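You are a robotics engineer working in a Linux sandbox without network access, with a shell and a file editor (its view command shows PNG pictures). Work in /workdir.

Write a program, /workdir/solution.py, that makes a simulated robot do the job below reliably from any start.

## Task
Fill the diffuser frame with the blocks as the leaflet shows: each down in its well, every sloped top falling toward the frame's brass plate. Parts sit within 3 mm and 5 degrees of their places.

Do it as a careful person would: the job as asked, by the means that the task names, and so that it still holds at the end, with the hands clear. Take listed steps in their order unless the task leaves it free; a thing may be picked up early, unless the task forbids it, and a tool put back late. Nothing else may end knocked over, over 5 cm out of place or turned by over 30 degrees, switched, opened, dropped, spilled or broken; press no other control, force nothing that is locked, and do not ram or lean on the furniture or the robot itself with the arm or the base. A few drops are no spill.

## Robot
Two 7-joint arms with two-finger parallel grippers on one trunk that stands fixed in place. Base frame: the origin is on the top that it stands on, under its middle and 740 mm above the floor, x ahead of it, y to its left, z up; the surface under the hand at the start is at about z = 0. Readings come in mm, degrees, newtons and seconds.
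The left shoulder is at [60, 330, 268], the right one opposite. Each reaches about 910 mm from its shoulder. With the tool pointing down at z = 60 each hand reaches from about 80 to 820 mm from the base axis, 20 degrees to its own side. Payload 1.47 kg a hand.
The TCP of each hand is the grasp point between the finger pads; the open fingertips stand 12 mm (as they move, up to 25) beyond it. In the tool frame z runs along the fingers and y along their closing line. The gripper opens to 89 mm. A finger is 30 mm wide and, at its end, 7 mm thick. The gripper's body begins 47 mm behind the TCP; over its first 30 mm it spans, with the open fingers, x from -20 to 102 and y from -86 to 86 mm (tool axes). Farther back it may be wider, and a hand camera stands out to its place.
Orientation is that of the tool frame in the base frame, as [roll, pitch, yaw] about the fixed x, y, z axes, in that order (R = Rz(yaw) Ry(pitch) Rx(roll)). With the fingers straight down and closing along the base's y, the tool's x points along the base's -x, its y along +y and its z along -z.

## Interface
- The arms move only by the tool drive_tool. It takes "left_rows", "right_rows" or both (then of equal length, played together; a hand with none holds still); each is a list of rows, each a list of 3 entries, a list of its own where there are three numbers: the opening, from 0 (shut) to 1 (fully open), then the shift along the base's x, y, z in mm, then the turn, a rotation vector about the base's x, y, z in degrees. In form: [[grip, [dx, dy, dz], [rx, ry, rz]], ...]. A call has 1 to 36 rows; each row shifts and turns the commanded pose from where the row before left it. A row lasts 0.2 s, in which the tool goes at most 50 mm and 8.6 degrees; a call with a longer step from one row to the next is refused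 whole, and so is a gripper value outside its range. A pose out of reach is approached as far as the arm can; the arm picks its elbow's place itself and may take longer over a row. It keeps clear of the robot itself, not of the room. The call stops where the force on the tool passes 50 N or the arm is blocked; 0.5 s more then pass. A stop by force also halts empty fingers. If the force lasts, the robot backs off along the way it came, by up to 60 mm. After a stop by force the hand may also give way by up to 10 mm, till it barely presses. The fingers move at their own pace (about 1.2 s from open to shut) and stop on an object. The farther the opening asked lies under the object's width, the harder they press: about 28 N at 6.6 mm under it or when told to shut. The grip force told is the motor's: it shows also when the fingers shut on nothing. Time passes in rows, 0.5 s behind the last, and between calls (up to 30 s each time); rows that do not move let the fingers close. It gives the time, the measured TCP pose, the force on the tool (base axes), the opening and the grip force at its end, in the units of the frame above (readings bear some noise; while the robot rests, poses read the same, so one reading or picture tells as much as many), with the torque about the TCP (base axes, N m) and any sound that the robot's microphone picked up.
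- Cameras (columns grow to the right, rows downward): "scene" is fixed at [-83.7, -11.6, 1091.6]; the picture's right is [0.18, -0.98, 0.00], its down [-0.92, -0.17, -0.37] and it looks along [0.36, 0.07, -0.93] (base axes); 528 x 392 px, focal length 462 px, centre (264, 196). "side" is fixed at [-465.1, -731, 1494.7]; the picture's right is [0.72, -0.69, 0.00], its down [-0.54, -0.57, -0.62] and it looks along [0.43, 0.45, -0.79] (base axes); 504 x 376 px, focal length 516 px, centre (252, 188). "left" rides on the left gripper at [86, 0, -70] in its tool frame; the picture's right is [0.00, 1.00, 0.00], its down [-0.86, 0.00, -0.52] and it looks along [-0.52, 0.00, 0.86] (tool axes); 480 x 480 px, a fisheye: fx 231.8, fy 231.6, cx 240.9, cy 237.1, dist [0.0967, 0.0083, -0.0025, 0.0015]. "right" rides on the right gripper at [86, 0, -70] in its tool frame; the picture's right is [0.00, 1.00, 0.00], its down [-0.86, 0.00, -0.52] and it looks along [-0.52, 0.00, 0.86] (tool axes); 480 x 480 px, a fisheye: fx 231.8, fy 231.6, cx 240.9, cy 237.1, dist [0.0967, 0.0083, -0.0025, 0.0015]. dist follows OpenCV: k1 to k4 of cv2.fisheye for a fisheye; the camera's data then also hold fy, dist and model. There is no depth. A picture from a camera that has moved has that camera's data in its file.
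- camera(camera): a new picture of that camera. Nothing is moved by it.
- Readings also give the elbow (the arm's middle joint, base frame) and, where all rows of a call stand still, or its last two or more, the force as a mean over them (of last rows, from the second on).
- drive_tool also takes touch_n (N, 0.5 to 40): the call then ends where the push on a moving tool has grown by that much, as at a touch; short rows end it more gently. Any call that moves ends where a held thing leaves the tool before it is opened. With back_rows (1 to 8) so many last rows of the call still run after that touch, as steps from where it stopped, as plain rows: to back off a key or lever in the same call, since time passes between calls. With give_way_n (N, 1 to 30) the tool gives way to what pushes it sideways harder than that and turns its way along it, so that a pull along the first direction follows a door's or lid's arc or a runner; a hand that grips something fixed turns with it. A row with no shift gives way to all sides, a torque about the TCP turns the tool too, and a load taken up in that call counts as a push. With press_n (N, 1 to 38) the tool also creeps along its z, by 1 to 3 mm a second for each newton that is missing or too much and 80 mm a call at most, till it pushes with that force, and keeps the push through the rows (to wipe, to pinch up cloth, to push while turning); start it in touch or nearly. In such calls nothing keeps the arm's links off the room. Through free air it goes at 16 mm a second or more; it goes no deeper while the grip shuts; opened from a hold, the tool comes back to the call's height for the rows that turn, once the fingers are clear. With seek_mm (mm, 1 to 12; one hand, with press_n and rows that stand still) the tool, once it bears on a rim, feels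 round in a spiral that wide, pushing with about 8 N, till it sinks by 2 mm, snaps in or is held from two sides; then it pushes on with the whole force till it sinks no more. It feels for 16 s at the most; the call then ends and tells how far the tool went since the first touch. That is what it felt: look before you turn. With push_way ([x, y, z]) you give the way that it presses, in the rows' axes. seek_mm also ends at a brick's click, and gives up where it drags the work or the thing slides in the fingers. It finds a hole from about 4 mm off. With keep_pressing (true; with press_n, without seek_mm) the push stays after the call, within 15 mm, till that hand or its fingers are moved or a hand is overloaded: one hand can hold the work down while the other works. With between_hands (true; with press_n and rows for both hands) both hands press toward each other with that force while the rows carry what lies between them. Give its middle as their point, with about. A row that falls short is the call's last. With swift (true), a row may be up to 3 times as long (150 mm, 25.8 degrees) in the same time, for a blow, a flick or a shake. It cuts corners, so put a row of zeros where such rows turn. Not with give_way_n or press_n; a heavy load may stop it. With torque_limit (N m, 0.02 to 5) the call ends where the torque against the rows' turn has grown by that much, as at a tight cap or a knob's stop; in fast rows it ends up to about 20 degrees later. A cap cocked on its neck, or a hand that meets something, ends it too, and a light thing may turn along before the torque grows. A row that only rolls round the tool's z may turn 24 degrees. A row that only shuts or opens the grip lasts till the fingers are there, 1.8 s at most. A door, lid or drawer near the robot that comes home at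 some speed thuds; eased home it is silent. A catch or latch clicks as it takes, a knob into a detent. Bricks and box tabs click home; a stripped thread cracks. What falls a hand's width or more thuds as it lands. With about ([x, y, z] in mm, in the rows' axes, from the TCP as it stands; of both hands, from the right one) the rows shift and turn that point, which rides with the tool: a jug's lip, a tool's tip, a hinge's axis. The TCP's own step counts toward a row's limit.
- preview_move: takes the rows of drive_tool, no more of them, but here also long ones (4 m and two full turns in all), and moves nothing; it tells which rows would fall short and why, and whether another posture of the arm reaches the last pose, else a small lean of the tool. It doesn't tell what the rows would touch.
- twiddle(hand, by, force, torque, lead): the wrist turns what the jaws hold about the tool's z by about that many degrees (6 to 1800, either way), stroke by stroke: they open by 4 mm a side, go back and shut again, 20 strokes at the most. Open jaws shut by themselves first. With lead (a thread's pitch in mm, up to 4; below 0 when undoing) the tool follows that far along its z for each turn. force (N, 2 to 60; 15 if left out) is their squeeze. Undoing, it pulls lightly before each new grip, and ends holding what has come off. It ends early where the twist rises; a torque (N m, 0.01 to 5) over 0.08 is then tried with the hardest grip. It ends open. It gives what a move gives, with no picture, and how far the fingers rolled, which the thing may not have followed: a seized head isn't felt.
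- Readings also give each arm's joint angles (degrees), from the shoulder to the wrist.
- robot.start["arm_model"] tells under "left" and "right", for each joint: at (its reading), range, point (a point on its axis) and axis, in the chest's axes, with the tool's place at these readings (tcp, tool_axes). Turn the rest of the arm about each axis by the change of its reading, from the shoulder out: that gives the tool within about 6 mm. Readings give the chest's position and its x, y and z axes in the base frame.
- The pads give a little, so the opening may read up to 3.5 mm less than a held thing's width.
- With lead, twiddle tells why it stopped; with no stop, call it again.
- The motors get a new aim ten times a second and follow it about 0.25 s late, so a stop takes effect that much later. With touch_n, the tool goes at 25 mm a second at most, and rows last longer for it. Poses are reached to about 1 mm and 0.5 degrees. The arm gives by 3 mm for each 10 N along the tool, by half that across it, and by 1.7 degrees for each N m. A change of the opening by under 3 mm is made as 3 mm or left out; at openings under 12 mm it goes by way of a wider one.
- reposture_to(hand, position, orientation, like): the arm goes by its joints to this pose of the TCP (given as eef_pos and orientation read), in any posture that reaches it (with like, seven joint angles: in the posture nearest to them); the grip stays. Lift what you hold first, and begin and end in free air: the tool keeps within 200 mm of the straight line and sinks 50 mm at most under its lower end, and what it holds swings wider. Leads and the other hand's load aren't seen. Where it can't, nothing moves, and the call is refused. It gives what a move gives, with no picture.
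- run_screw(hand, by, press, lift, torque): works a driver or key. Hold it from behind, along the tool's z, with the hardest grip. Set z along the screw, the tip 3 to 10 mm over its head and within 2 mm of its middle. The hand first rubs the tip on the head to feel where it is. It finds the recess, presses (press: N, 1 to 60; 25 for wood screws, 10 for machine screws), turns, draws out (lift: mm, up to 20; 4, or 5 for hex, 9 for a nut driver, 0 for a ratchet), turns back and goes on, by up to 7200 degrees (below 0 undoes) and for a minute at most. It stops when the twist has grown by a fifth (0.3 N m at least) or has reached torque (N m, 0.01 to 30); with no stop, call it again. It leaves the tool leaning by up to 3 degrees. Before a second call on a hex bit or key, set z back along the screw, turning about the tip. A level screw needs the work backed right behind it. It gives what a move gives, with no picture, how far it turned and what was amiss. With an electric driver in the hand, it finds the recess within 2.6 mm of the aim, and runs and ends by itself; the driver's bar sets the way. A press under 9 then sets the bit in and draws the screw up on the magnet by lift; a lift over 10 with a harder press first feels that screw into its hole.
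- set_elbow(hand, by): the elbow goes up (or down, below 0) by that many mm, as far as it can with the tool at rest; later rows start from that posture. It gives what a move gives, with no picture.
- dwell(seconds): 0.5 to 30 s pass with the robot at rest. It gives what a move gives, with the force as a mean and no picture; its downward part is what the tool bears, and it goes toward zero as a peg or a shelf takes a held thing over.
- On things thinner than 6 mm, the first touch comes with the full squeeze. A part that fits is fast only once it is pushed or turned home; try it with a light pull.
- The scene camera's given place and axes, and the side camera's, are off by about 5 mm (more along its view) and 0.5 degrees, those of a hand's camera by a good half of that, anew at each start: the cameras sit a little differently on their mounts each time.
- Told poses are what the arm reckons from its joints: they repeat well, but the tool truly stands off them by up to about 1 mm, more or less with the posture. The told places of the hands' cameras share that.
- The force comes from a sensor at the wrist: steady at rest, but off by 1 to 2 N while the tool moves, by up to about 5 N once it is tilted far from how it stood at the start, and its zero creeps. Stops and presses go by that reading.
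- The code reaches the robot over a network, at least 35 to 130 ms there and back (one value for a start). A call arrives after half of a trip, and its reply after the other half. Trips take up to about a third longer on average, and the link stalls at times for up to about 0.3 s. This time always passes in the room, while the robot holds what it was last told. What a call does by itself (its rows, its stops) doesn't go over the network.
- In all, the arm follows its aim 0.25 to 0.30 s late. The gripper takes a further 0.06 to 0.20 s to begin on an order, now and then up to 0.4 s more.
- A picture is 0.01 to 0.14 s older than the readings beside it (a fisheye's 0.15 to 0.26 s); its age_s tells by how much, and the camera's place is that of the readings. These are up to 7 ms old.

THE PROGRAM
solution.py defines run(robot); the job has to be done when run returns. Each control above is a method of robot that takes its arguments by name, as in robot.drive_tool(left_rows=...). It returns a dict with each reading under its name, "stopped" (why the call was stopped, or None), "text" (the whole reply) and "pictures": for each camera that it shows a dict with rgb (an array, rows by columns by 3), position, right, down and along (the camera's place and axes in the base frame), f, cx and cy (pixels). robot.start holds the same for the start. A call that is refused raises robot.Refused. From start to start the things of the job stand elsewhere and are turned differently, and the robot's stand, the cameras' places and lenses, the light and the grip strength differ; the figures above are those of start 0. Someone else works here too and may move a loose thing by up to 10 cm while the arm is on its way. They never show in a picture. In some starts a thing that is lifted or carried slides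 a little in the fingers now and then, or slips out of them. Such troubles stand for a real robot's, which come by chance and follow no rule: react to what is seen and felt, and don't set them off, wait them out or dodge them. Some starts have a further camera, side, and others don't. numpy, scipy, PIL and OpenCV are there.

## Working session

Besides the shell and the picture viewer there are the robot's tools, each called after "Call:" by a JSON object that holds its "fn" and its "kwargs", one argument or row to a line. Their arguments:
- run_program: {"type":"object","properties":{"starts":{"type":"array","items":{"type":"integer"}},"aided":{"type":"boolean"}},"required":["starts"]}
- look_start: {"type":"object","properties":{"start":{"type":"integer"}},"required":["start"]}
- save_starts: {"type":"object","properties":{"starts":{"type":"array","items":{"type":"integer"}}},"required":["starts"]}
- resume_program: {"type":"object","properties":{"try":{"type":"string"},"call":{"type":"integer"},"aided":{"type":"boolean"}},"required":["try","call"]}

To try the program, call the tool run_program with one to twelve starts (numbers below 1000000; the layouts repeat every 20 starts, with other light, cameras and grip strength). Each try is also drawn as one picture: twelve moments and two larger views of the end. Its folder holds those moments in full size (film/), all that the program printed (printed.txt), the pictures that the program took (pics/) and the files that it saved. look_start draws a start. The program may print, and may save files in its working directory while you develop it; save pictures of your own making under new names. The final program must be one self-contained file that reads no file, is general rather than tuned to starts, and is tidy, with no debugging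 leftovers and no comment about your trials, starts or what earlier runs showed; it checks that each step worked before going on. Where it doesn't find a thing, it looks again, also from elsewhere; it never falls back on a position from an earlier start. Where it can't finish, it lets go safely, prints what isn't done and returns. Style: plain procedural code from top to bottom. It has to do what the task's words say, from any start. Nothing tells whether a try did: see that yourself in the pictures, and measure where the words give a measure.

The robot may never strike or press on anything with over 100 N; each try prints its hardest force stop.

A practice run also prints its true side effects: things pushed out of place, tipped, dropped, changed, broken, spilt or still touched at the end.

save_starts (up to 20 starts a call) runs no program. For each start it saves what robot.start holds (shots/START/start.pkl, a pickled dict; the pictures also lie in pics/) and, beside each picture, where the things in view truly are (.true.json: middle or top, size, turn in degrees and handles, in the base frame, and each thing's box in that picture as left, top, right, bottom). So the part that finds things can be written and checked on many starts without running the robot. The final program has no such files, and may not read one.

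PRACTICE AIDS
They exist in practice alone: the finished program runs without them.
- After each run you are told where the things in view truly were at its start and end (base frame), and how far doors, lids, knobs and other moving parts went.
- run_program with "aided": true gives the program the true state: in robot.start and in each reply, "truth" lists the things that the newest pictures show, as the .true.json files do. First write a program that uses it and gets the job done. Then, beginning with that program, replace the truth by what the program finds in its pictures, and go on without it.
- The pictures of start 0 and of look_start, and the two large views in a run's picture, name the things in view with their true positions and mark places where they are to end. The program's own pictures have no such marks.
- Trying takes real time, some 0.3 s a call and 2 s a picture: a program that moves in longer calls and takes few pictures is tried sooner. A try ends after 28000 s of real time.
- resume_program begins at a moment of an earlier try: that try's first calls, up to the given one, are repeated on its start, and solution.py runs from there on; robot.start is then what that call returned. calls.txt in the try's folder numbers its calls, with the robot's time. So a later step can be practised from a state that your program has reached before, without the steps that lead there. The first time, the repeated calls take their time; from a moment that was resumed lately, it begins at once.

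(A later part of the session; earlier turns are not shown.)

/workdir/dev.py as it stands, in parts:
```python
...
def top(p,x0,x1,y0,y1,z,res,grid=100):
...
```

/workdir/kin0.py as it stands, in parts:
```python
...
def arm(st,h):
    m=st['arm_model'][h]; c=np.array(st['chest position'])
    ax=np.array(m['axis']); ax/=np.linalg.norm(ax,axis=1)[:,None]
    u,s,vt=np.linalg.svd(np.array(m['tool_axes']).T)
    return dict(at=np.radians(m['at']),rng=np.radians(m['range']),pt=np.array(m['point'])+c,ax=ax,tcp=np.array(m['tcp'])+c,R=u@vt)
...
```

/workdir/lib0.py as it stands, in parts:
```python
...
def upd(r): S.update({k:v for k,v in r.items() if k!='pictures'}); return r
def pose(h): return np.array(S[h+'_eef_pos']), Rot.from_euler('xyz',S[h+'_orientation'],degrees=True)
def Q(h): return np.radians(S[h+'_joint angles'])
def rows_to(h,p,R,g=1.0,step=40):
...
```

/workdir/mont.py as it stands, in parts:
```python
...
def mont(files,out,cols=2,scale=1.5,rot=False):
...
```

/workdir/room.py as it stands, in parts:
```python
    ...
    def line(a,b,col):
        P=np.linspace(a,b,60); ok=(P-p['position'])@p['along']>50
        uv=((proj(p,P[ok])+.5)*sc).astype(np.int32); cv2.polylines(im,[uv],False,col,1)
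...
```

View /workdir/pics/a.png

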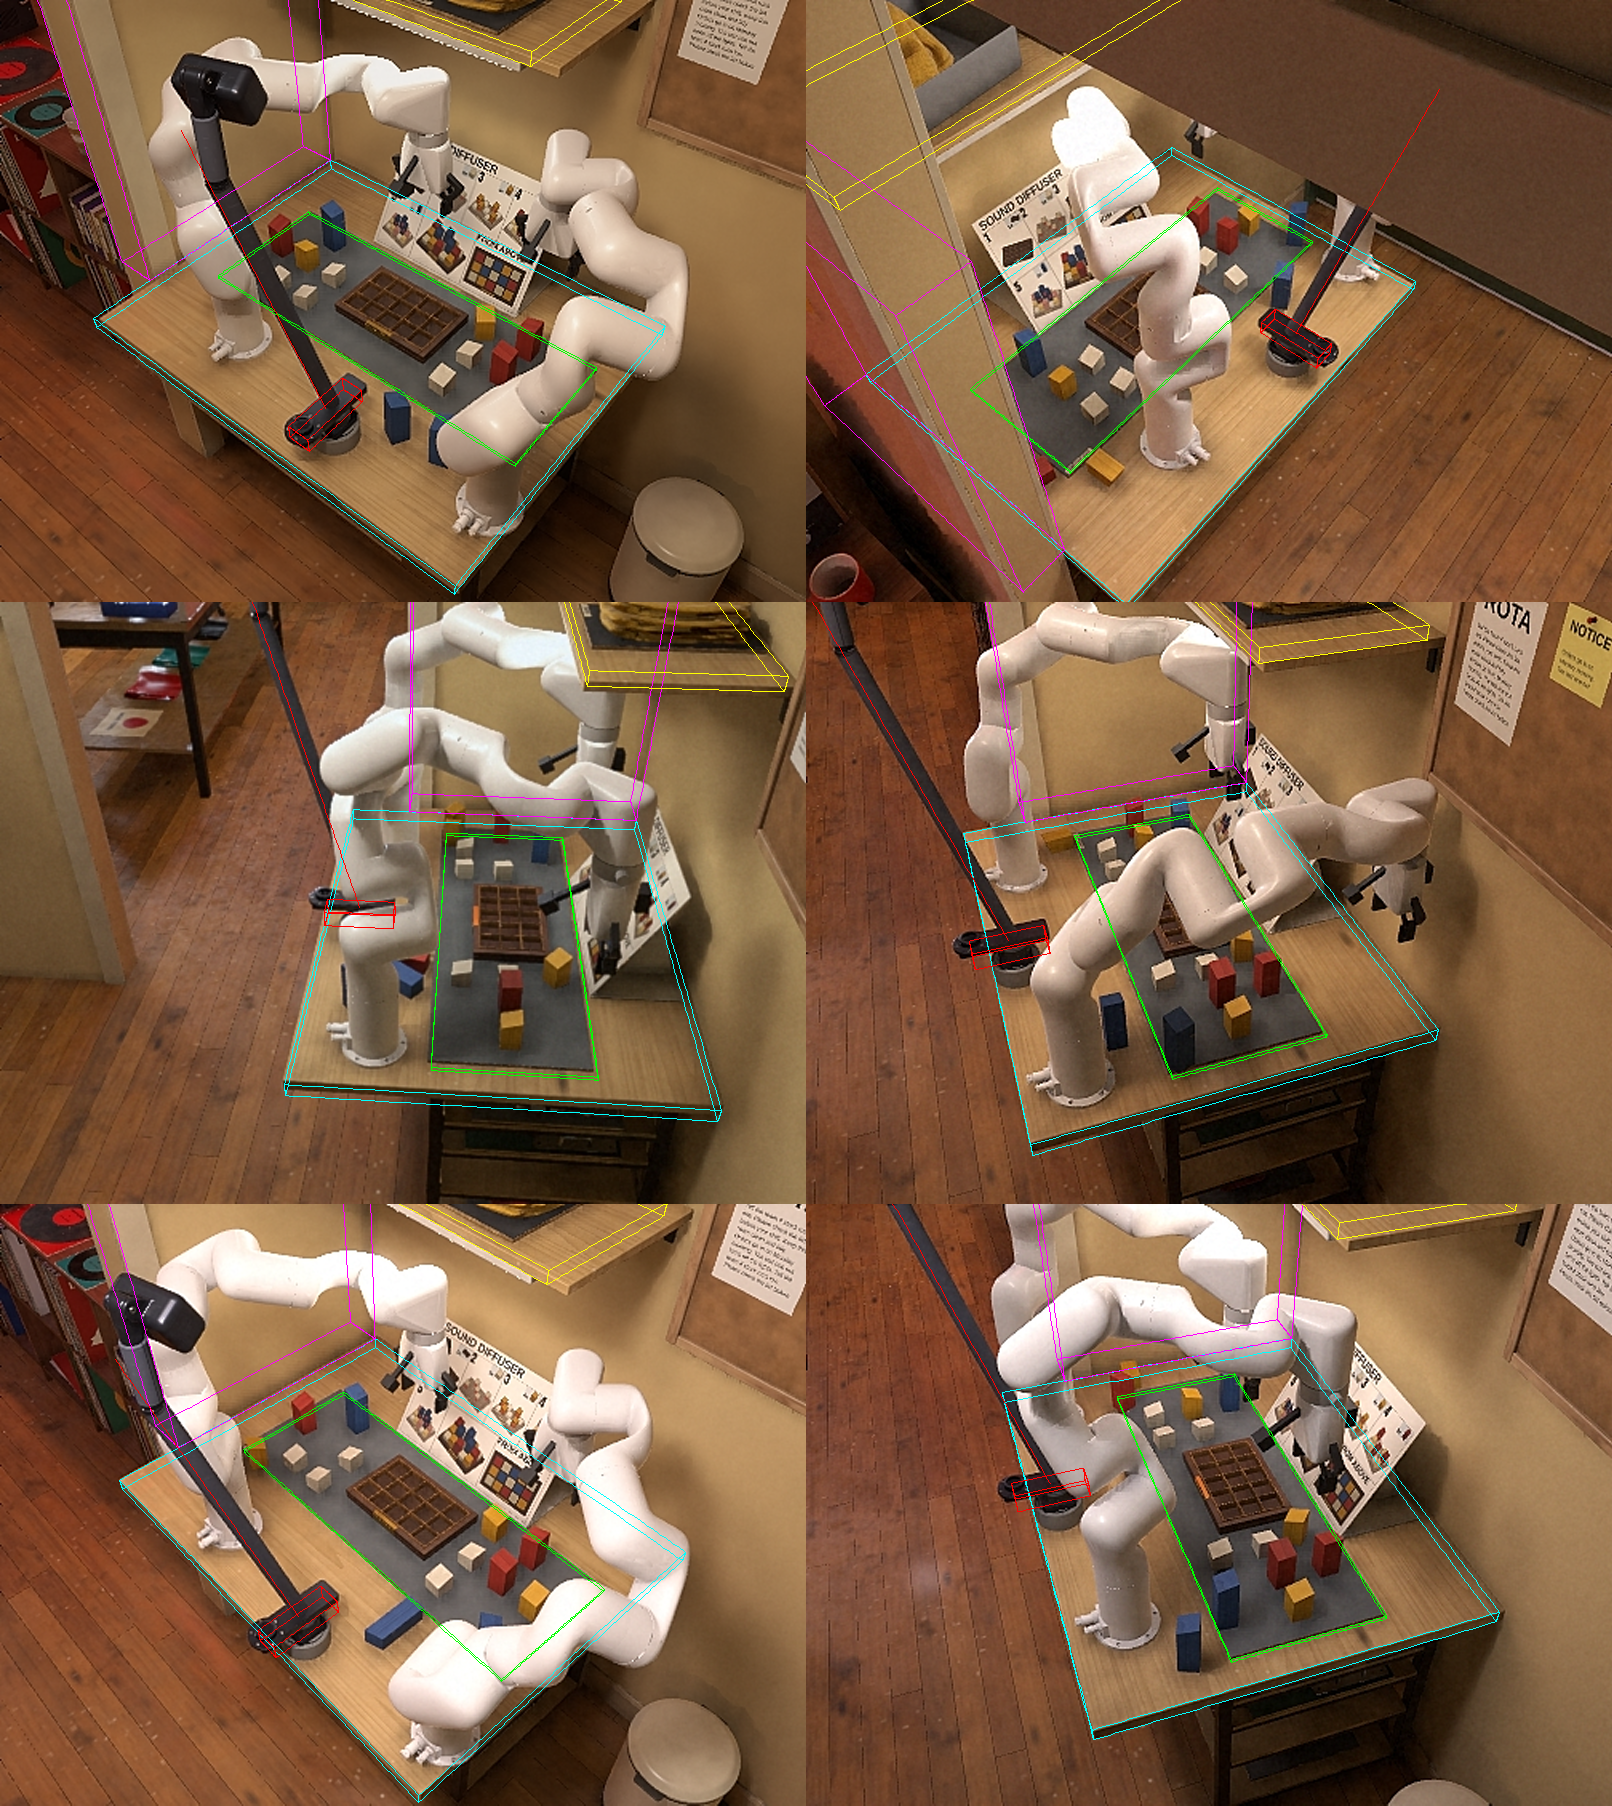

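```bash
mkdir -p /workdir/src; cd /workdir/src; cat > p0_head.py <<'E'
"""Fills the diffuser frame with its blocks as the leaflet shows.

Lengths are in mm, poses are 4x4 matrices in the base frame, joint angles are in radians.
A block's own frame stands in the middle of its foot, with +y toward the high side of its top.
The diffuser frame's own frame lies in the middle of its underside, with the brass plate at -y.
So a block sits right when it is turned like the frame.
"""
import itertools

import cv2
import numpy as np
from scipy import ndimage
from scipy.sparse.csgraph import shortest_path
from scipy.spatial.transform import Rotation

HANDS = ("left", "right")

# The kit. The colours are in the order of the leaflet's steps.
COLOURS = ("white", "yellow", "red", "blue")
COUNT = {"white": 5, "yellow": 4, "red": 3, "blue": 3}
HEIGHT = {"white": 40.0, "yellow": 65.0, "red": 90.0, "blue": 115.0}   # at the middle of the top
HALF = 20.0                 # half a block's width
SLOPE = 0.3                 # of a block's top
ROWS, COLUMNS, PITCH = 3, 5, 44.5
FRAME_SIZE = np.array([254.0, 165.0, 28.0])
WELL_FLOOR = 8.0            # above the frame's underside
MAT_SIZE = np.array([310.0, 840.0, 8.0])

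# The furniture, as boxes (low corner, high corner) about the middle of the mat.
DESK = ((-423, -478, -40), (367, 538, 0))
WALLS = (((-285, 533, -40), (400, 700, 1500)),
         ((362, -1500, -800), (500, 700, 1500)),
         ((45, -245, 635), (400, 700, 900)))

TRAVEL_Z = 150.0            # hands and their loads travel above this height, clear of any block
FULL_OPENING = 89.0

now = {}                    # the newest readings
arms = {}                   # per hand: the arm's model, the camera's mount, what it holds
world = {}                  # what has been found: mat, frame, leaflet, plan, blocks


class Trouble(Exception):
    """A step did not work."""


E
cat > p1_geom.py <<'E'
# ---------------------------------------------------------------- poses

def pose(position=(0, 0, 0), turn=(0, 0, 0)):
    """A pose, or a stack of them, from positions and rotation vectors in radians."""
    position, turn = np.broadcast_arrays(np.asarray(position, float), np.asarray(turn, float))
    result = np.tile(np.eye(4), position.shape[:-1] + (1, 1))
    matrices = Rotation.from_rotvec(turn.reshape(-1, 3).copy()).as_matrix()
    result[..., :3, :3] = matrices.reshape(position.shape[:-1] + (3, 3))
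    result[..., :3, 3] = position
    return result


def turned(axis, degrees):
    return pose(turn=np.radians(np.multiply.outer(degrees, np.eye(3)["xyz".index(axis)])))


def raised(poses, by):
    return pose(np.multiply.outer(by, [0, 0, 1.0])) @ poses


def carry(poses, points):
    """Points (..., n, 3), given in the poses' own frames, in the outer frame."""
    return points @ np.swapaxes(poses[..., :3, :3], -1, -2) + poses[..., None, :3, 3]


def turn_between(start, end):
    """The rotation vector, in base axes, that turns one pose like the other."""
    matrices = end[..., :3, :3] @ np.swapaxes(start[..., :3, :3], -1, -2)
    return Rotation.from_matrix(matrices.reshape(-1, 3, 3)).as_rotvec().reshape(matrices.shape[:-1])


def between(start, end, part):
    result = pose(turn=part * turn_between(start, end)) @ start
    result[..., :3, 3] = (1 - part) * start[..., :3, 3] + part * end[..., :3, 3]
    return result


def length(vectors):
    return np.linalg.norm(vectors, axis=-1)


def tilt(poses):
    """How far the poses' z is from upright, in degrees."""
    return np.degrees(np.arccos(np.clip(poses[..., 2, 2], -1, 1)))


def pointing_down(position, yaw, lean=0.0):
    """A tool pose; its camera stands out toward the yaw, and a lean tips the fingers that way."""
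    return pose(position) @ turned("z", yaw) @ turned("y", -np.asarray(lean)) @ turned("x", 180)


# ---------------------------------------------------------------- shapes

# A solid is convex, with six faces. Corner k has bits (x, y, z) = (4, 2, 1); face 2a + s lies
# on side s of axis a.
CORNER_BITS = np.array(list(itertools.product((0, 1), repeat=3)))
FACE_CORNERS = np.array([np.flatnonzero(CORNER_BITS[:, axis] == side)
                         for axis in range(3) for side in (0, 1)])


def box_corners(low, high):
    return np.where(CORNER_BITS, high, low).astype(float)


def block_corners(colour):
    corners = box_corners((-HALF, -HALF, 0), (HALF, HALF, HEIGHT[colour]))
    corners[:, 2] += CORNER_BITS[:, 2] * SLOPE * corners[:, 1]
    return corners


def solid(corners):
    faces = corners[FACE_CORNERS]
    normals = np.cross(faces[:, 1] - faces[:, 0], faces[:, 2] - faces[:, 0])
    normals *= (np.sign(np.sum(normals * (faces[:, 0] - corners.mean(0)), 1)) / length(normals))[:, None]
    return {"corners": corners, "normals": normals, "offsets": np.sum(normals * faces[:, 0], 1)}


def block_solid(block):
    return solid(carry(block["pose"], block_corners(block["colour"])))


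def frame_solid(frame):
    return solid(carry(frame, box_corners(FRAME_SIZE * (-0.5, -0.5, 0), FRAME_SIZE * (0.5, 0.5, 1))))


def mat_solid():
    return solid(carry(world["mat"], box_corners(MAT_SIZE * (-0.5, -0.5, -1), MAT_SIZE * (0.5, 0.5, 0))))


def furniture_solid(low, high):
    return solid(carry(raised(world["mat"], -MAT_SIZE[2]), box_corners(low, high)))


def distance_to(shape, points):
    """Distance of points from a solid; below zero inside it."""
    beyond = points @ shape["normals"].T - shape["offsets"]
    return length(np.maximum(beyond, 0)) + np.minimum(beyond.max(-1), 0)


def beads(start, end, radius, spacing):
    """Spheres (x, y, z, radius) in a row."""
    count = int(np.ceil(length(np.subtract(end, start)) / spacing)) + 1
    return np.c_[np.linspace(start, end, count), np.full(count, float(radius))]


def block_spheres(colour):
    spheres = []
    for x, y in itertools.product((-15, 0, 15), repeat=2):
        spheres.append(beads((x, y, 5), (x, y, HEIGHT[colour] + SLOPE * y - 5), 6, 16))
    return np.vstack(spheres)


def sphere_gaps(spheres, others):
    """For each set in a stack of spheres, its least distance from the other spheres."""
    a, b = spheres[..., :3], others[..., :3]
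    squares = (np.sum(a * a, -1)[..., :, None] + np.sum(b * b, -1)[..., None, :]
               - 2 * a @ np.swapaxes(b, -1, -2))
    gaps = np.sqrt(np.maximum(squares, 0)) - spheres[..., :, None, 3] - others[..., None, :, 3]
    return gaps.min((-1, -2))


def solid_gaps(spheres, shapes, within=40.0):
    """For each set in a stack of spheres, its least distance from the solids, up to a bound."""
    gaps = np.full(spheres.shape[:-1], within)
    low = spheres[..., :3] - spheres[..., 3:] - within
    high = spheres[..., :3] + spheres[..., 3:] + within
    for shape in shapes:
        near = (low[..., 2] < shape["corners"][:, 2].max()) & (high[..., 2] > shape["corners"][:, 2].min())
        for axis in (0, 1):
            near &= low[..., axis] < shape["corners"][:, axis].max()
            near &= high[..., axis] > shape["corners"][:, axis].min()
        close = spheres[near]
        gaps[near] = np.minimum(gaps[near], distance_to(shape, close[:, :3]) - close[:, 3])
    return gaps.min(-1)


def carry_spheres(poses, spheres):
    centres = carry(poses, spheres[:, :3])
    return np.concatenate([centres, np.broadcast_to(spheres[:, 3:], centres.shape[:-1] + (1,))], -1)


# ---------------------------------------------------------------- the robot's body

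# The right arm's links with all joints at zero, about its foot: (link, from, to, radius).
# The left arm is its mirror image.
LINK_CAPSULES = (
    (0, (0, 0, 25), (0, 0, 155), 47), (0, (-70, 0, 38), (-70, 0, 38), 26),
    (1, (0, 0, 185), (0, 0, 268), 47), (1, (0, -8, 268), (0, 62, 268), 49),
    (2, (0, 70, 268), (0, 70, 385), 47), (2, (0, 40, 385), (0, 0, 385), 47),
    (2, (0, 0, 410), (0, 0, 480), 44),
    (3, (8, 5, 495), (35, 20, 545), 44), (3, (52, -50, 561), (52, 30, 561), 44),
    (4, (52, -58, 561), (-25, -50, 640), 43), (4, (-25, -25, 645), (-25, 0, 645), 44),
    (4, (-25, 0, 670), (-25, 0, 745), 44),
    (5, (-25, -20, 775), (-25, -58, 860), 33), (5, (-25, -50, 903), (-25, 20, 903), 40),
    (6, (-45, 22, 900), (-101, 10, 890), 40), (6, (-101, 0, 915), (-101, 0, 990), 42))
POST = np.vstack([beads((0, 0, 20), (0, 0, 50), 52, 30), beads((-85, 0, 88), (45, 0, 88), 32, 25),
                  beads((-12, 0, 110), (-180, 0, 800), 26, 30)])
PALM = np.vstack([beads((0, -34, -68), (0, 34, -68), 22, 14), beads((0, -24, -92), (0, 24, -92), 30, 24),
                  beads((0, -12, -125), (0, 12, -125), 38, 24), [[-32, 0, -125, 22]],
                  [[88, 0, -74, 19], [70, 0, -92, 11], [55, 0, -106, 11]]])


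def fingertip(opening):
    """How far the fingertips stand beyond the TCP: they swing out as they shut."""
    return np.sqrt(55.0 ** 2 - (opening / 2 - 9) ** 2) - 30.0


def finger_spheres(opening):
    tip, inner = fingertip(opening), opening / 2
    finger = [beads((x, inner + 3.5, tip - 3), (x, inner + 3.5, tip - 36), 4, 7) for x in (-12, -4, 4, 12)]
    for x in (-6, 6):
        finger.append([[x, inner + 7, tip - 15, 6], [x, inner + 9, tip - 25, 7],
                       [x, inner + 11, tip - 35, 8], [x, inner + 14, tip - 47, 11],
                       [x, inner + 26, tip - 62, 13], [x, inner / 2 + 42, tip / 2 - 70, 14]])
    finger = np.vstack(finger)
    return np.vstack([finger, finger * (1, -1, 1, 1)])


def set_up_arm(robot, hand):
    model = robot.start["arm_model"][hand]
    chest = np.array(robot.start["chest position"])
    axes = np.array(model["axis"])
    tool = pose(np.array(model["tcp"]) + chest, Rotation.from_matrix(np.transpose(model["tool_axes"])).as_rotvec())
    arms[hand] = arm = {"points": np.array(model["point"]) + chest, "axes": axes / length(axes)[:, None],
                        "tool": tool, "limits": np.radians(model["range"]).T, "load": None,
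                        "side": 1.0 if hand == "right" else -1.0, "opening": FULL_OPENING}
    _, tool, points, axes = forward(hand, -np.radians([model["at"]]))
    arm.update(tool=tool[0], points=points[0], axes=axes[0], foot=points[0, 0] * (1, 1, 0))
    links = [[] for _ in range(7)]
    for link, start, end, radius in LINK_CAPSULES:
        links[link].append(beads(start, end, radius, 30))
    around = np.radians(np.arange(0, 360, 20))
    links[0].append(np.c_[53 * np.cos(around), 53 * np.sin(around), 0 * around + 4, 0 * around + 12])
    arm["links"] = [np.vstack(link) * (1, arm["side"], 1, 1) + np.append(arm["foot"], 0) for link in links]


def forward(hand, q):
    """For a stack of postures: the links' displacements, the tool pose, the joints' points and axes."""
    arm = arms[hand]
    link = np.tile(np.eye(4), (len(q), 1, 1))
    links, points, axes = [link], [], []
    for point, axis, angle in zip(arm["points"], arm["axes"], q.T):
        points.append(link[:, :3, :3] @ point + link[:, :3, 3])
        axes.append(link[:, :3, :3] @ axis)
        cross = np.cross(np.eye(3), axis)
        turn = np.sin(angle)[:, None, None] * cross + (1 - np.cos(angle))[:, None, None] * (cross @ cross)
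        step = np.tile(np.eye(4), (len(q), 1, 1))
        step[:, :3, :3] += turn
        step[:, :3, 3] = -turn @ point
        link = link @ step
        links.append(link)
    return links, link @ arm["tool"], np.stack(points, 1), np.stack(axes, 1)


def solve(hand, goals, q, rounds, fixed=None):
    """Postures near q that put the tool at the goals, and whether they do so within the joints' ranges."""
    for _ in range(rounds):
        _, tool, points, axes = forward(hand, q)
        error = np.concatenate([(goals[:, :3, 3] - tool[:, :3, 3]) / 300, turn_between(tool, goals)], 1)
        jacobian = np.concatenate([np.cross(axes, tool[:, None, :3, 3] - points) / 300, axes], 2)
        if fixed is not None:
            jacobian[:, fixed] = 0
        square = np.swapaxes(jacobian, 1, 2) @ jacobian + 1e-3 * np.eye(6)
        step = (jacobian @ np.linalg.solve(square, error[..., None]))[..., 0]
        q = q + step / np.maximum(1, np.abs(step).max(1, keepdims=True) / 0.5)
    if fixed is not None:
        q = (q + np.pi) % (2 * np.pi) - np.pi
        q[:, 3] %= 2 * np.pi
    low, high = arms[hand]["limits"]
    spare = np.radians([6, 6, 6, 2, 6, 6, 6])
    return q, (length(error) < 0.004) & np.all((q > low + spare) & (q < high - spare), 1)


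def postures(hand, goals, swivels=(0, -25, 25, -55, 55)):
    """Elbow-up postures for the goals, one for each swivel of the upper arm: (q, which goal)."""
    which = np.repeat(np.arange(len(goals)), len(swivels))
    goals, swivel = goals[which], np.radians(np.tile(swivels, len(goals)))
    wrist = goals[:, :3, 3] - 220 * goals[:, :3, 2] - arms[hand]["foot"]
    q = np.tile(np.radians([0, -15, 0, 130, 0, 65, 0]), (len(goals), 1))
    q[:, 0] = arms[hand]["side"] * np.arctan2(wrist[:, 1], wrist[:, 0]) - swivel
    q[:, 2] = swivel
    _, tool, _, axes = forward(hand, q)
    q[:, 6] = np.sum(turn_between(tool, goals) * axes[:, 6], 1)
    q, good = solve(hand, goals, q, 16, fixed=2)
    good &= q[:, 5] > np.radians(12)
    return q[good], which[good]


def follow(hand, q, start, end):
    """The postures (steps, n, 7) along straight tool moves, and whether the arm can make them."""
    steps = 1 + int(max(length(end[:, :3, 3] - start[:, :3, 3]).max() / 20,
                        length(turn_between(start, end)).max() / 0.12))
    path, good = [q], np.ones(len(q), bool)
    for part in np.arange(1, steps + 1) / steps:
        q, reached = solve(hand, between(start, end, part), q, 4)
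        good &= reached & (np.abs(q - path[-1]).max(1) < 0.35)
        path.append(q)
    return np.array(path[1:]), good


def hand_spheres(opening, load=None):
    """The gripper, and the block that it holds, in the tool frame."""
    parts = [PALM + (0, 0, 0, 2), finger_spheres(opening)]
    if load:
        parts.append(carry_spheres(load["grip"], block_spheres(load["colour"])))
    return np.vstack(parts)


def body_spheres(hand, q, opening, load=None):
    """For a stack of postures, the spheres of links 0 to 6 and of the hand."""
    links, tool, _, _ = forward(hand, q)
    parts = [carry_spheres(link, spheres) for link, spheres in zip(links, arms[hand]["links"])]
    return parts + [carry_spheres(tool, hand_spheres(opening, load))]


def other(hand):
    return HANDS[1 - HANDS.index(hand)]


def posture(hand):
    return np.radians(now[hand + "_joint angles"])


def tool_pose(hand):
    turn = Rotation.from_euler("xyz", now[hand + "_orientation"], degrees=True)
    return pose(now[hand + "_eef_pos"], turn.as_rotvec())


def present_spheres(hand):
    parts = body_spheres(hand, posture(hand)[None], arms[hand]["opening"], arms[hand]["load"])
    return np.concatenate(parts, 1)[0]


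E
cd ..; cat > t_self.py <<'E'
exec(open('src/p0_head.py').read()+open('src/p1_geom.py').read())
import dev,types
np.set_printoptions(precision=1,suppress=True,linewidth=170)
robot=types.SimpleNamespace(start=dev.start(0)); now.update(robot.start)
for h in HANDS: set_up_arm(robot,h)
for yaw,pitch,z,row in [(0,0,150,20),(0,0,45,10),(0,-20,150,22),(0,-20,45,21),(0,-45,150,25),(0,-45,45,23),(60,-20,45,22),(60,-45,45,22),(120,0,45,8),(90,-45,45,1),(90,-45,45,20),(90,-45,45,22)]:
  for rr in (row-1,row):
    r=(215 if pitch==0 else 190)-5*(rr-1); a=np.radians(yaw)
    T=pointing_down([60+r*np.cos(a),-330+r*np.sin(a),z],yaw,pitch)
    q,w=postures('right',T[None],(0,))
    if not len(q): print(yaw,pitch,z,r,'no ik'); continue
    P=body_spheres('right',q,58)
    g={(i,j):round(float(sphere_gaps(P[i],P[j])[0])) for i in range(8) for j in range(i+2,8)}
    print(yaw,pitch,z,r,np.degrees(q[0]),{k:v for k,v in g.items() if v<35 and k not in[(0,2),(1,3)]},'post',[round(float(sphere_gaps(p,POST)[0])) for p in P[3:]])
E
python3 t_self.py
```

```text
0 0 150 125 no ik
0 0 150 120 no ik
0 0 45 175 no ik
0 0 45 170 no ik
0 -20 150 90 [ -0.  -66.3   0.  173.3  -0.   93.   -0. ] {(0, 7): 29, (1, 7): 31, (2, 4): 26} post [244, 260, 314, 336, 270]
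0 -20 150 85 [ -0.  -68.3   0.  173.9  -0.   94.4  -0. ] {(0, 7): 24, (1, 7): 26, (2, 4): 26} post [246, 260, 312, 333, 268]
0 -20 45 95 no ik
0 -20 45 90 no ik
0 -45 150 75 [ -0.  -32.8   0.  163.5  -0.   94.3  -0. ] {(0, 7): 12, (1, 7): 23, (2, 4): 26} post [236, 302, 370, 351, 268]
0 -45 150 70 [ -0.  -34.1   0.  164.3  -0.   94.8  -0. ] {(0, 7): 8, (1, 7): 19, (2, 4): 26} post [235, 299, 367, 349, 266]
0 -45 45 85 [ -0.   -8.    0.  167.1  -0.   65.9  -0. ] {(0, 7): 21, (2, 4): 26} post [283, 360, 351, 325, 257]
0 -45 45 80 [ -0.   -8.9   0.  168.1  -0.   65.9  -0. ] {(0, 7): 17, (2, 4): 26} post [281, 357, 349, 323, 255]
60 -20 45 90 no ik
60 -20 45 85 no ik
60 -45 45 90 [ 60.   -7.1   0.  166.2  -0.   66.   -0. ] {(0, 7): 25, (2, 4): 26} post [272, 224, 172, 132, 127]
60 -45 45 85 [ 60.   -8.1   0.  167.1  -0.   65.9  -0. ] {(0, 7): 21, (2, 4): 26} post [274, 225, 173, 133, 130]
120 0 45 185 no ik
120 0 45 180 no ik
90 -45 45 195 [ 90.    9.1   0.  145.4   0.   70.5   0. ] {(2, 4): 26} post [204, 95, 24, 1, -18]
90 -45 45 190 [ 90.    8.4   0.  146.4   0.   70.2   0. ] {(2, 4): 26} post [207, 97, 25, 3, -14]
90 -45 45 100 [ 90.   -5.4   0.  164.3   0.   66.2   0. ] {(0, 7): 33, (2, 4): 26} post [270, 150, 75, 34, 58]
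90 -45 45 95 [ 90.   -6.3   0.  165.2   0.   66.1   0. ] {(0, 7): 30, (2, 4): 26} post [274, 154, 79, 37, 62]
90 -45 45 90 [ 90.   -7.2   0.  166.2   0.   66.    0. ] {(0, 7): 25, (2, 4): 26} post [278, 157, 83, 39, 67]
90 -45 45 85 [ 90.   -8.1   0.  167.2   0.   65.9   0. ] {(0, 7): 21, (2, 4): 26} post [282, 161, 87, 42, 71]
```

```bash
cd /workdir/src; cat > p2_motion.py <<'E'
# ---------------------------------------------------------------- keeping clear

def obstacles(without=None, travelling=False):
    """The solids that a hand has to keep clear of."""
    shapes = [furniture_solid(*box) for box in WALLS] + [solid(world["leaflet"])]
    if travelling:
        return shapes + [furniture_solid(DESK[0], DESK[1][:2] + (TRAVEL_Z - 10,))]
    shapes += [furniture_solid(*DESK), mat_solid(), frame_solid(world["frame"])]
    return shapes + [block_solid(block) for block in world["blocks"] if block is not without]


def clearance(hand, q, opening, shapes, load=None):
    """For a stack of postures, the room to spare; below zero the arm comes too near to something."""
    strangers = np.vstack([POST, present_spheres(other(hand))])
    spare = []
    for first in range(0, len(q), 100):
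        parts = body_spheres(hand, q[first:first + 100], opening, load)
        trunk, links = np.concatenate(parts[:3], 1), np.concatenate(parts[1:7], 1)
        moving = np.concatenate([links, parts[7]], 1)
        low, high = moving[..., :3].min((0, 1)) - 160, moving[..., :3].max((0, 1)) + 160
        near = np.all((strangers[:, :3] > low) & (strangers[:, :3] < high), 1)
        near[0] = True
        spare.append(np.min([
            solid_gaps(links, shapes) - 14,
            solid_gaps(parts[7], shapes) - 1,
            sphere_gaps(moving, strangers[near]) - 16,
            sphere_gaps(np.concatenate(parts[5:], 1), trunk) - 12,
            sphere_gaps(parts[7], np.concatenate(parts[3:6], 1)) - 10], 0))
    return np.concatenate(spare) if spare else np.zeros(0)


def joint_line(start, end):
    return np.linspace(start, end, 2 + int(length((end - start) * (1, 1, 1, 1, 0.7, 0.7, 0.4)) / 0.045))


def find_route(hand, goal, seed):
    """Postures to pass on the way to the goal, with straight moves of the joints between them."""
    start, arm = posture(hand), arms[hand]
    shapes = obstacles(travelling=True)

    def spare(q):
        return clearance(hand, q, arm["opening"], shapes, arm["load"])

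    needed = min(3.0, spare(np.array([start, goal])).min() - 2)
    if spare(joint_line(start, goal)).min() > needed:
        return [goal]
    random = np.random.default_rng(seed)
    part = random.uniform(0, 1, (400, 1))
    nodes = start + part * (goal - start)
    nodes += random.uniform(0, 1, (400, 1)) * (np.radians([0, -30, 0, 125, 0, 85, 0]) - nodes) * (0, 1, 1, 1, 1, 1, 0)
    nodes += random.normal(0, 1, (400, 7)) * random.uniform(0.05, 0.45, (400, 1))
    nodes = np.clip(nodes, arm["limits"][0] + 0.1, arm["limits"][1] - 0.1)
    nodes = np.vstack([start, goal, nodes[spare(nodes) > 12][:120]])
    costs = length((nodes[:, None] - nodes) * (1, 1, 1, 1, 0.6, 0.6, 0.4)) ** 1.15 + 0.4
    costs[0, 1] = costs[1, 0] = np.inf
    checked = set()
    for _ in range(200):
        total, before = shortest_path(costs, indices=1, return_predecessors=True)
        if not np.isfinite(total[0]):
            break
        route = [0]
        while route[-1] != 1:
            route.append(before[route[-1]])
        for a, b in zip(route, route[1:]):
            if (a, b) not in checked and spare(joint_line(nodes[a], nodes[b])).min() <= needed:
                costs[a, b] = costs[b, a] = np.inf
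                break
            checked.add((a, b))
        else:
            return list(nodes[route[1:]])
    return None


# ---------------------------------------------------------------- moving

def read(reply):
    now.update({name: value for name, value in reply.items() if name != "pictures"})
    return reply


def grip_value(hand):
    return 0.0 if arms[hand]["load"] else arms[hand]["opening"] / FULL_OPENING


def rows_to(hand, goal, step):
    start = tool_pose(hand)
    shift, turn = goal[:3, 3] - start[:3, 3], np.degrees(turn_between(start, goal))
    count = int(np.ceil(max(length(shift) / step, length(turn) / 6, 1)))
    return [[grip_value(hand), list(shift / count), list(turn / count)]] * count


def drive(robot, hand, goal, step=35.0, **options):
    """Moves the tool straight to the goal. Returns why it stopped short, or None."""
    rows = rows_to(hand, goal, step)
    for first in range(0, len(rows), 36):
        stopped = read(robot.drive_tool(**{hand + "_rows": rows[first:first + 36]}, **options))["stopped"]
        if stopped:
            return stopped
    return None


def set_fingers(robot, hand, opening):
    rows = [[opening / FULL_OPENING, [0, 0, 0], [0, 0, 0]]] * 2
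    read(robot.drive_tool(**{hand + "_rows": rows}))
    arms[hand]["opening"] = opening or 2 * HALF


def short_hops(hand, start, end):
    """Splits a move of the joints, so that in each hop the tool stays near the straight line."""
    places = forward(hand, np.linspace(start, end, 11))[1][:, :3, 3]
    bow = length(places - np.linspace(places[0], places[-1], 11)).max()
    sag = min(places[0, 2], places[-1, 2]) - places[:, 2].min()
    if bow < 110 and sag < 30:
        return [end]
    return short_hops(hand, start, (start + end) / 2) + short_hops(hand, (start + end) / 2, end)


def travel(robot, hand, goal):
    """Takes the arm to a posture through free air."""
    for seed in range(4):
        try:
            for node in find_route(hand, goal, seed) or ():
                for hop in short_hops(hand, posture(hand), node):
                    tool = forward(hand, hop[None])[1][0]
                    angles = Rotation.from_matrix(tool[:3, :3]).as_euler("xyz", degrees=True)
                    reply = read(robot.reposture_to(hand=hand, position=list(tool[:3, 3]),
                                                    orientation=list(angles), like=list(np.degrees(hop))))
                    if reply["stopped"]:
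                        raise Trouble(f"the {hand} arm stopped on its way: {reply['stopped']}")
        except robot.Refused:
            continue
        if np.abs(posture(hand) - goal).max() < 0.35 and \
                length(tool_pose(hand)[:3, 3] - forward(hand, goal[None])[1][0, :3, 3]) < 5:
            return
    raise Trouble(f"no way found for the {hand} arm")


def travel_to(robot, hand, goals):
    """Takes the tool to the first of these poses that the arm can get to."""
    arm = arms[hand]
    q, which = postures(hand, np.reshape(goals, (-1, 4, 4)))
    spare = clearance(hand, q, arm["opening"], obstacles(travelling=True), arm["load"])
    cost = 3 * which + np.abs(q[:, 2]) - np.minimum(spare, 20) / 10
    usable = [index for index in np.argsort(cost) if spare[index] > 3]
    if not usable:
        raise Trouble(f"the {hand} arm can't take up that pose")
    travel(robot, hand, q[usable[0]])


def around_foot(hand, azimuth, radius, height, lean=0.0):
    """A pose that looks back at the arm's own foot; the azimuth counts toward the robot's middle."""
    yaw = arms[hand]["side"] * np.asarray(azimuth, float)
    return pose(arms[hand]["foot"]) @ turned("z", yaw) @ pointing_down((radius, 0, height), 0, lean)


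E
cd ..; cat > survey_exp.py <<'E'
import pickle
def run(robot):
    np.set_printoptions(precision=1,suppress=True,linewidth=170)
    read(robot.start)
    for h in HANDS: set_up_arm(robot,h)
    T={tuple(t['centre']):t for t in robot.start['truth']}
    W=[t['centre'] for t in T.values() if t['size'][2]==46]
    # frame from the white blocks' fixed pattern
    fx=max(w[0] for w in W)+9; fy=min(w[1] for w in W)+195
    world['mat']=pose((fx-7,fy-3,8)); world['frame']=pose((fx,fy,8))@turned('z',-90); world['blocks']=[]
    c=box_corners((fx+140,fy-270,0),(fx+360,fy+270,270)); c[[1,3],0]+=180; world['leaflet']=c
    shots=[]
    def shot(c,tag):
        r=robot.camera(camera=c); shots.append(dict(cam=c,tag=tag,pic=r['pictures'][c],now={k:v for k,v in now.items() if k not in('truth','arm_model','text')},truth=r.get('truth')))
    def go(h,g,tag):
        try:
            t=now['t']; travel_to(robot,h,g); print(h,tag,'ok %.1f'%(now['t']-t),np.degrees(posture(h)),tool_pose(h)[:3,3]); return True
        except Trouble as e: print(h,tag,e)
    park={'left':lambda:around_foot('left',[-15,0,10],230,340),'right':lambda:around_foot('right',[-15,0,10],230,340)}
    for h in HANDS: go(h,park[h](),'park')
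    shot('scene','parked'); shot('side','parked')
    for h in HANDS:
        for az,r,z in [([-30,-20,-10,0],260,280),([20],370,290),([65,55],300,280)]:
            if go(h,around_foot(h,az,r,z),'survey'): shot(h,'survey')
        s=arms[h]['side']
        for yaw,d,z,lean in [(90*s,-10,200,0),(165*s,30,170,0),(-90*s,-10,200,0),(-10*s,0,230,-15)]:
            g=pose((fx,fy,0))@turned('z',yaw)@pointing_down((d,0,z+10),0,lean)
            if go(h,np.array([g,raised(g,40)]),'frame'): shot(h,'frame')
        if h=='right':
            if go(h,np.array([pointing_down((fx+10,fy-100,z),y,-15) for z in (200,240) for y in (180,160)]),'leaflet'): shot(h,'leaflet')
        go(h,park[h](),'park')
    pickle.dump(shots,open('shots.pkl','wb'))
E
cat src/p0_head.py src/p1_geom.py src/p2_motion.py survey_exp.py > solution.py
```

```text
(no output)
```

Call:
{"fn": "run_program", "kwargs": {
  "starts": [6],
  "aided": true
}}

```text
start 6: the program ran to its end; ended at 0 s after 2 calls; force stops 0; side effects: none; picture: runs/004_start6/film.png
truly, at the start (base frame, mm): diffuser block middle [274.0, -243.0, 31.0], turned -94.0 degrees; diffuser block middle [369.0, 232.0, 44.0], turned 89.0 degrees; diffuser block middle [369.0, -328.0, 56.0], turned 6.0 degrees; diffuser block middle [369.0, 147.0, 31.0], turned -175.0 degrees; diffuser block middle [369.0, -413.0, 44.0], turned -90.0 degrees; diffuser block middle [464.0, -243.0, 44.0], turned 2.0 degrees; diffuser block middle [162.0, -460.0, 61.0], turned -16.0 degrees; diffuser block middle [274.0, 232.0, 31.0], turned -93.0 degrees; diffuser block middle [464.0, 232.0, 69.0], turned -6.0 degrees; diffuser block middle [464.0, -328.0, 56.0], turned -177.0 degrees; diffuser block middle [369.0,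 317.0, 56.0], turned -94.0 degrees; diffuser block middle [274.0, 147.0, 31.0], turned -174.0 degrees; diffuser block middle [148.0, -248.0, 20.0], turned 51.0 degrees; diffuser block middle [264.0, 395.0, 39.0], turned 71.0 degrees; diffuser block middle [369.0, -243.0, 31.0], turned -180.0 degrees; diffuser leaflet middle [624.0, -48.0, 133.0], turned -90.0 degrees
truly, at the end (base frame, mm): diffuser block middle [274.0, -243.0, 31.0], turned -94.0 degrees; diffuser block middle [369.0, 232.0, 44.0], turned 89.0 degrees; diffuser block middle [369.0, -328.0, 56.0], turned 6.0 degrees; diffuser block middle [369.0, 147.0, 31.0], turned -175.0 degrees; diffuser block middle [369.0, -413.0, 44.0], turned -90.0 degrees; diffuser block middle [464.0, -243.0, 44.0], turned 2.0 degrees; diffuser block middle [162.0, -460.0, 61.0], turned -16.0 degrees; diffuser block middle [274.0, 232.0, 31.0], turned -93.0 degrees; diffuser block middle [464.0, 232.0, 69.0], turned -6.0 degrees; diffuser block middle [464.0, -328.0, 56.0], turned -177.0 degrees; diffuser block middle [369.0, 317.0, 56.0], turned -94.0 degrees; diffuser block middle [274.0, 147.0, 31.0], turned -174.0 degrees; diffuser block middle [148.0, -248.0, 20.0], turned 51.0 degrees; diffuser block middle [264.0, 395.0, 39.0], turned 71.0 degrees; diffuser block middle [369.0, -243.0, 31.0], turned -180.0 degrees; diffuser leaflet middle [624.0, -48.0, 133.0], turned -90.0 degrees
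left park the left arm can't take up that pose
right park the right arm can't take up that pose
left survey the left arm can't take up that pose
left survey the left arm can't take up that pose
left survey the left arm can't take up that pose
left frame the left arm can't take up that pose
left frame the left arm can't take up that pose
left frame the left arm can't take up that pose
left frame the left arm can't take up that pose
left park the left arm can't take up that pose
right survey the right arm can't take up that pose
right survey the right arm can't take up that pose
right survey the right arm can't take up that pose
right frame the right arm can't take up that pose
right frame the right arm can't take up that pose
right frame the right arm can't take up that pose
right frame the right arm can't take up that pose
right leaflet the right arm can't take up that pose
right park the right arm can't take up that pose
```

```bash
cd /workdir; cat > harness.py <<'E'
import types, glob, sys, time
sys.path.insert(0,'/workdir')
import dev
for _f in sorted(glob.glob('/workdir/src/p*.py')): exec(compile(open(_f).read(),_f,'exec'))
np.set_printoptions(precision=1,suppress=True,linewidth=170)
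FR={0:(378,102),1:(328,102),2:(378,52),3:(378,102),4:(328,102),5:(328,102),6:(378,-48),7:(328,102),8:(378,-48),9:(328,102),10:(328,102),11:(378,-48),12:(328,52),13:(328,102),14:(328,102),15:(328,102),16:(328,102),17:(378,102),18:(328,102),19:(378,52)}
def setup(s):
    robot=types.SimpleNamespace(start=dev.start(s)); now.clear(); world.clear(); read(robot.start)
    for h in HANDS: set_up_arm(robot,h)
    fx,fy=FR[s%20]
    world['mat']=pose((fx-7,fy-3,8)); world['frame']=pose((fx,fy,8))@turned('z',-90); world['blocks']=[]
    c=box_corners((fx+150,fy-210,0),(fx+343,fy+210,265)); c[[1,3],0]+=180; world['leaflet']=c
    return robot
E
python3 - <<'E'
exec(open('harness.py').read())
setup(6)
q,w=postures('right',around_foot('right',[-15,0,10],230,340)); P=body_spheres('right',q,89); sh=obstacles(travelling=True)
print([solid_gaps(p,sh)[0] for p in P], sphere_gaps(P[7],np.concatenate(P[3:6],1)))
E
sed -i 's/solid_gaps(links, shapes) - 14,/solid_gaps(np.concatenate(parts[2:7], 1), shapes) - 14,/; s/        trunk, links = np.concatenate(parts\[:3\], 1), np.concatenate(parts\[1:7\], 1)/        trunk, moving = np.concatenate(parts[:3], 1), np.concatenate(parts[1:], 1)/; /moving = np.concatenate(\[links, parts\[7\]\], 1)/d' src/p2_motion.py
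python3 - <<'E'
exec(open('harness.py').read())
setup(6)
for h in HANDS:
  q,w=postures(h,around_foot(h,[-15,0,10],230,340)); print(clearance(h,q,89,obstacles(travelling=True)))
E
cat src/p0_head.py src/p1_geom.py src/p2_motion.py survey_exp.py > solution.py
```

```text
[np.float64(-136.0), np.float64(-2.0), np.float64(40.0), np.float64(40.0), np.float64(40.0), np.float64(40.0), np.float64(40.0), np.float64(40.0)] [63.9 60.7 60.9 63.9 60.7 60.9 63.9 60.7 60.9]
[  8.9 -41.2   8.9  26.  -28.   26.   26.  -39.2  26. ]
[26. 26. 26. 26. 26. 26. 26. 26. 26.]
```

Call:
{"fn": "run_program", "kwargs": {
  "starts": [6],
  "aided": true
}}

```text
start 6: the program ran to its end; ended at 61 s after 38 calls; force stops 0; side effects: none; picture: runs/005_start6/film.png
truly, at the start (base frame, mm): diffuser block middle [274.0, -243.0, 31.0], turned -94.0 degrees; diffuser block middle [369.0, 232.0, 44.0], turned 89.0 degrees; diffuser block middle [369.0, -328.0, 56.0], turned 6.0 degrees; diffuser block middle [369.0, 147.0, 31.0], turned -175.0 degrees; diffuser block middle [369.0, -413.0, 44.0], turned -90.0 degrees; diffuser block middle [464.0, -243.0, 44.0], turned 2.0 degrees; diffuser block middle [162.0, -460.0, 61.0], turned -16.0 degrees; diffuser block middle [274.0, 232.0, 31.0], turned -93.0 degrees; diffuser block middle [464.0, 232.0, 69.0], turned -6.0 degrees; diffuser block middle [464.0, -328.0, 56.0], turned -177.0 degrees; diffuser block middle [369.0, 317.0, 56.0], turned -94.0 degrees; diffuser block middle [274.0, 147.0, 31.0], turned -174.0 degrees; diffuser block middle [148.0, -248.0, 20.0], turned 51.0 degrees; diffuser block middle [264.0, 395.0, 39.0], turned 71.0 degrees; diffuser block middle [369.0, -243.0, 31.0], turned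 -180.0 degrees; diffuser leaflet middle [624.0, -48.0, 133.0], turned -90.0 degrees
truly, at the end (base frame, mm): diffuser block middle [274.0, -243.0, 31.0], turned -94.0 degrees; diffuser block middle [369.0, 232.0, 44.0], turned 89.0 degrees; diffuser block middle [369.0, -328.0, 56.0], turned 6.0 degrees; diffuser block middle [369.0, 147.0, 31.0], turned -175.0 degrees; diffuser block middle [369.0, -413.0, 44.0], turned -90.0 degrees; diffuser block middle [464.0, -243.0, 44.0], turned 2.0 degrees; diffuser block middle [162.0, -460.0, 61.0], turned -16.0 degrees; diffuser block middle [274.0, 232.0, 31.0], turned -93.0 degrees; diffuser block middle [464.0, 232.0, 69.0], turned -6.0 degrees; diffuser block middle [464.0, -328.0, 56.0], turned -177.0 degrees; diffuser block middle [369.0, 317.0, 56.0], turned -94.0 degrees; diffuser block middle [274.0, 147.0, 31.0], turned -174.0 degrees; diffuser block middle [148.0, -248.0, 20.0], turned 51.0 degrees; diffuser block middle [264.0, 395.0, 39.0], turned 71.0 degrees; diffuser block middle [369.0, -243.0, 31.0], turned -180.0 degrees
left park ok 5.6 [-14.9 -48.9   0.  137.4  -0.1  91.3   0.1] [283.  389.5 339.7]
right park ok 3.8 [-14.3 -48.8  -0.4 137.4  -0.4  91.5   0.3] [ 282.2 -389.8  339.4]
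left survey ok 2.2 [-10.  -44.4   0.1 145.   -0.1  79.3   0.2] [315.9 374.8 280.6]
left survey ok 1.5 [ 20.5 -20.9   0.  127.5  -0.4  73.5   0.6] [407.5 202.2 290. ]
left survey ok 1.5 [ 32.9 -39.9  24.7 139.3  15.6  78.3 -15.7] [185.2  58.3 280.2]
left frame ok 1.9 [ 42.6   4.3   6.6 115.   -0.4  60.8 -40.7] [378.7 -37.9 210.1]
left frame ok 2.4 [  51.8    5.4    1.3  118.8    0.    55.9 -112.1] [349.2 -55.6 179.7]
left frame ok 5.9 [ 49.5   6.9   1.2 111.6  -0.2  61.5 140.7] [377.5 -58.2 210.4]
left frame ok 2.7 [ 44.7  10.9  -0.3 100.9  12.3  77.4  50.9] [377.6 -48.  239.9]
left park ok 4.4 [-14.4 -48.6  -0.2 137.1  -0.1  91.7   0.3] [282.5 388.6 340.6]
right survey ok 1.2 [-29.  -44.   -0.8 145.   -0.5  79.3   0.6] [ 285.2 -460.2  279.1]
right survey ok 2.7 [ 20.3 -21.1  -0.2 127.8  -0.2  73.4   0.5] [ 407.5 -204.   289.2]
right survey ok 2.6 [ 63.2 -35.5   1.4 140.    0.8  75.5  -0.7] [187.3 -58.3 279.6]
right frame ok 2.7 [ 40.9  -8.5  -0.4 129.3   0.2  59.2 -49.3] [377.9 -57.8 209.7]
right frame ok 2.4 [  46.9   -8.2   -1.7  134.2   -0.3   54.  -119.6] [348.4 -40.4 180.4]
right frame ok 6.0 [ 34.5  -6.1   7.9 126.7   0.9  59.3 131.8] [377.6 -37.7 210.1]
right frame ok 2.9 [ 33.   -0.9   2.7 114.9  11.2  76.7  42.3] [378.  -48.2 240.6]
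right leaflet ok 4.5 [  32.9  -25.5   -0.1  150.3  -12.2   43.2 -139.3] [ 387.  -147.9  199.6]
right park ok 3.9 [-14.6 -49.3  -0.2 137.6  -0.2  91.4   0.3] [ 281.6 -389.8  339.9]
```

```bash
cd /workdir; python3 -c "
import pickle; from mont import mont
S=pickle.load(open('runs/005_start6/shots.pkl','rb'))
mont([s['pic']['rgb'] for s in S if s['cam']!='side'],'pics/a.png',4,0.85)"
```

```text
(no output)
```

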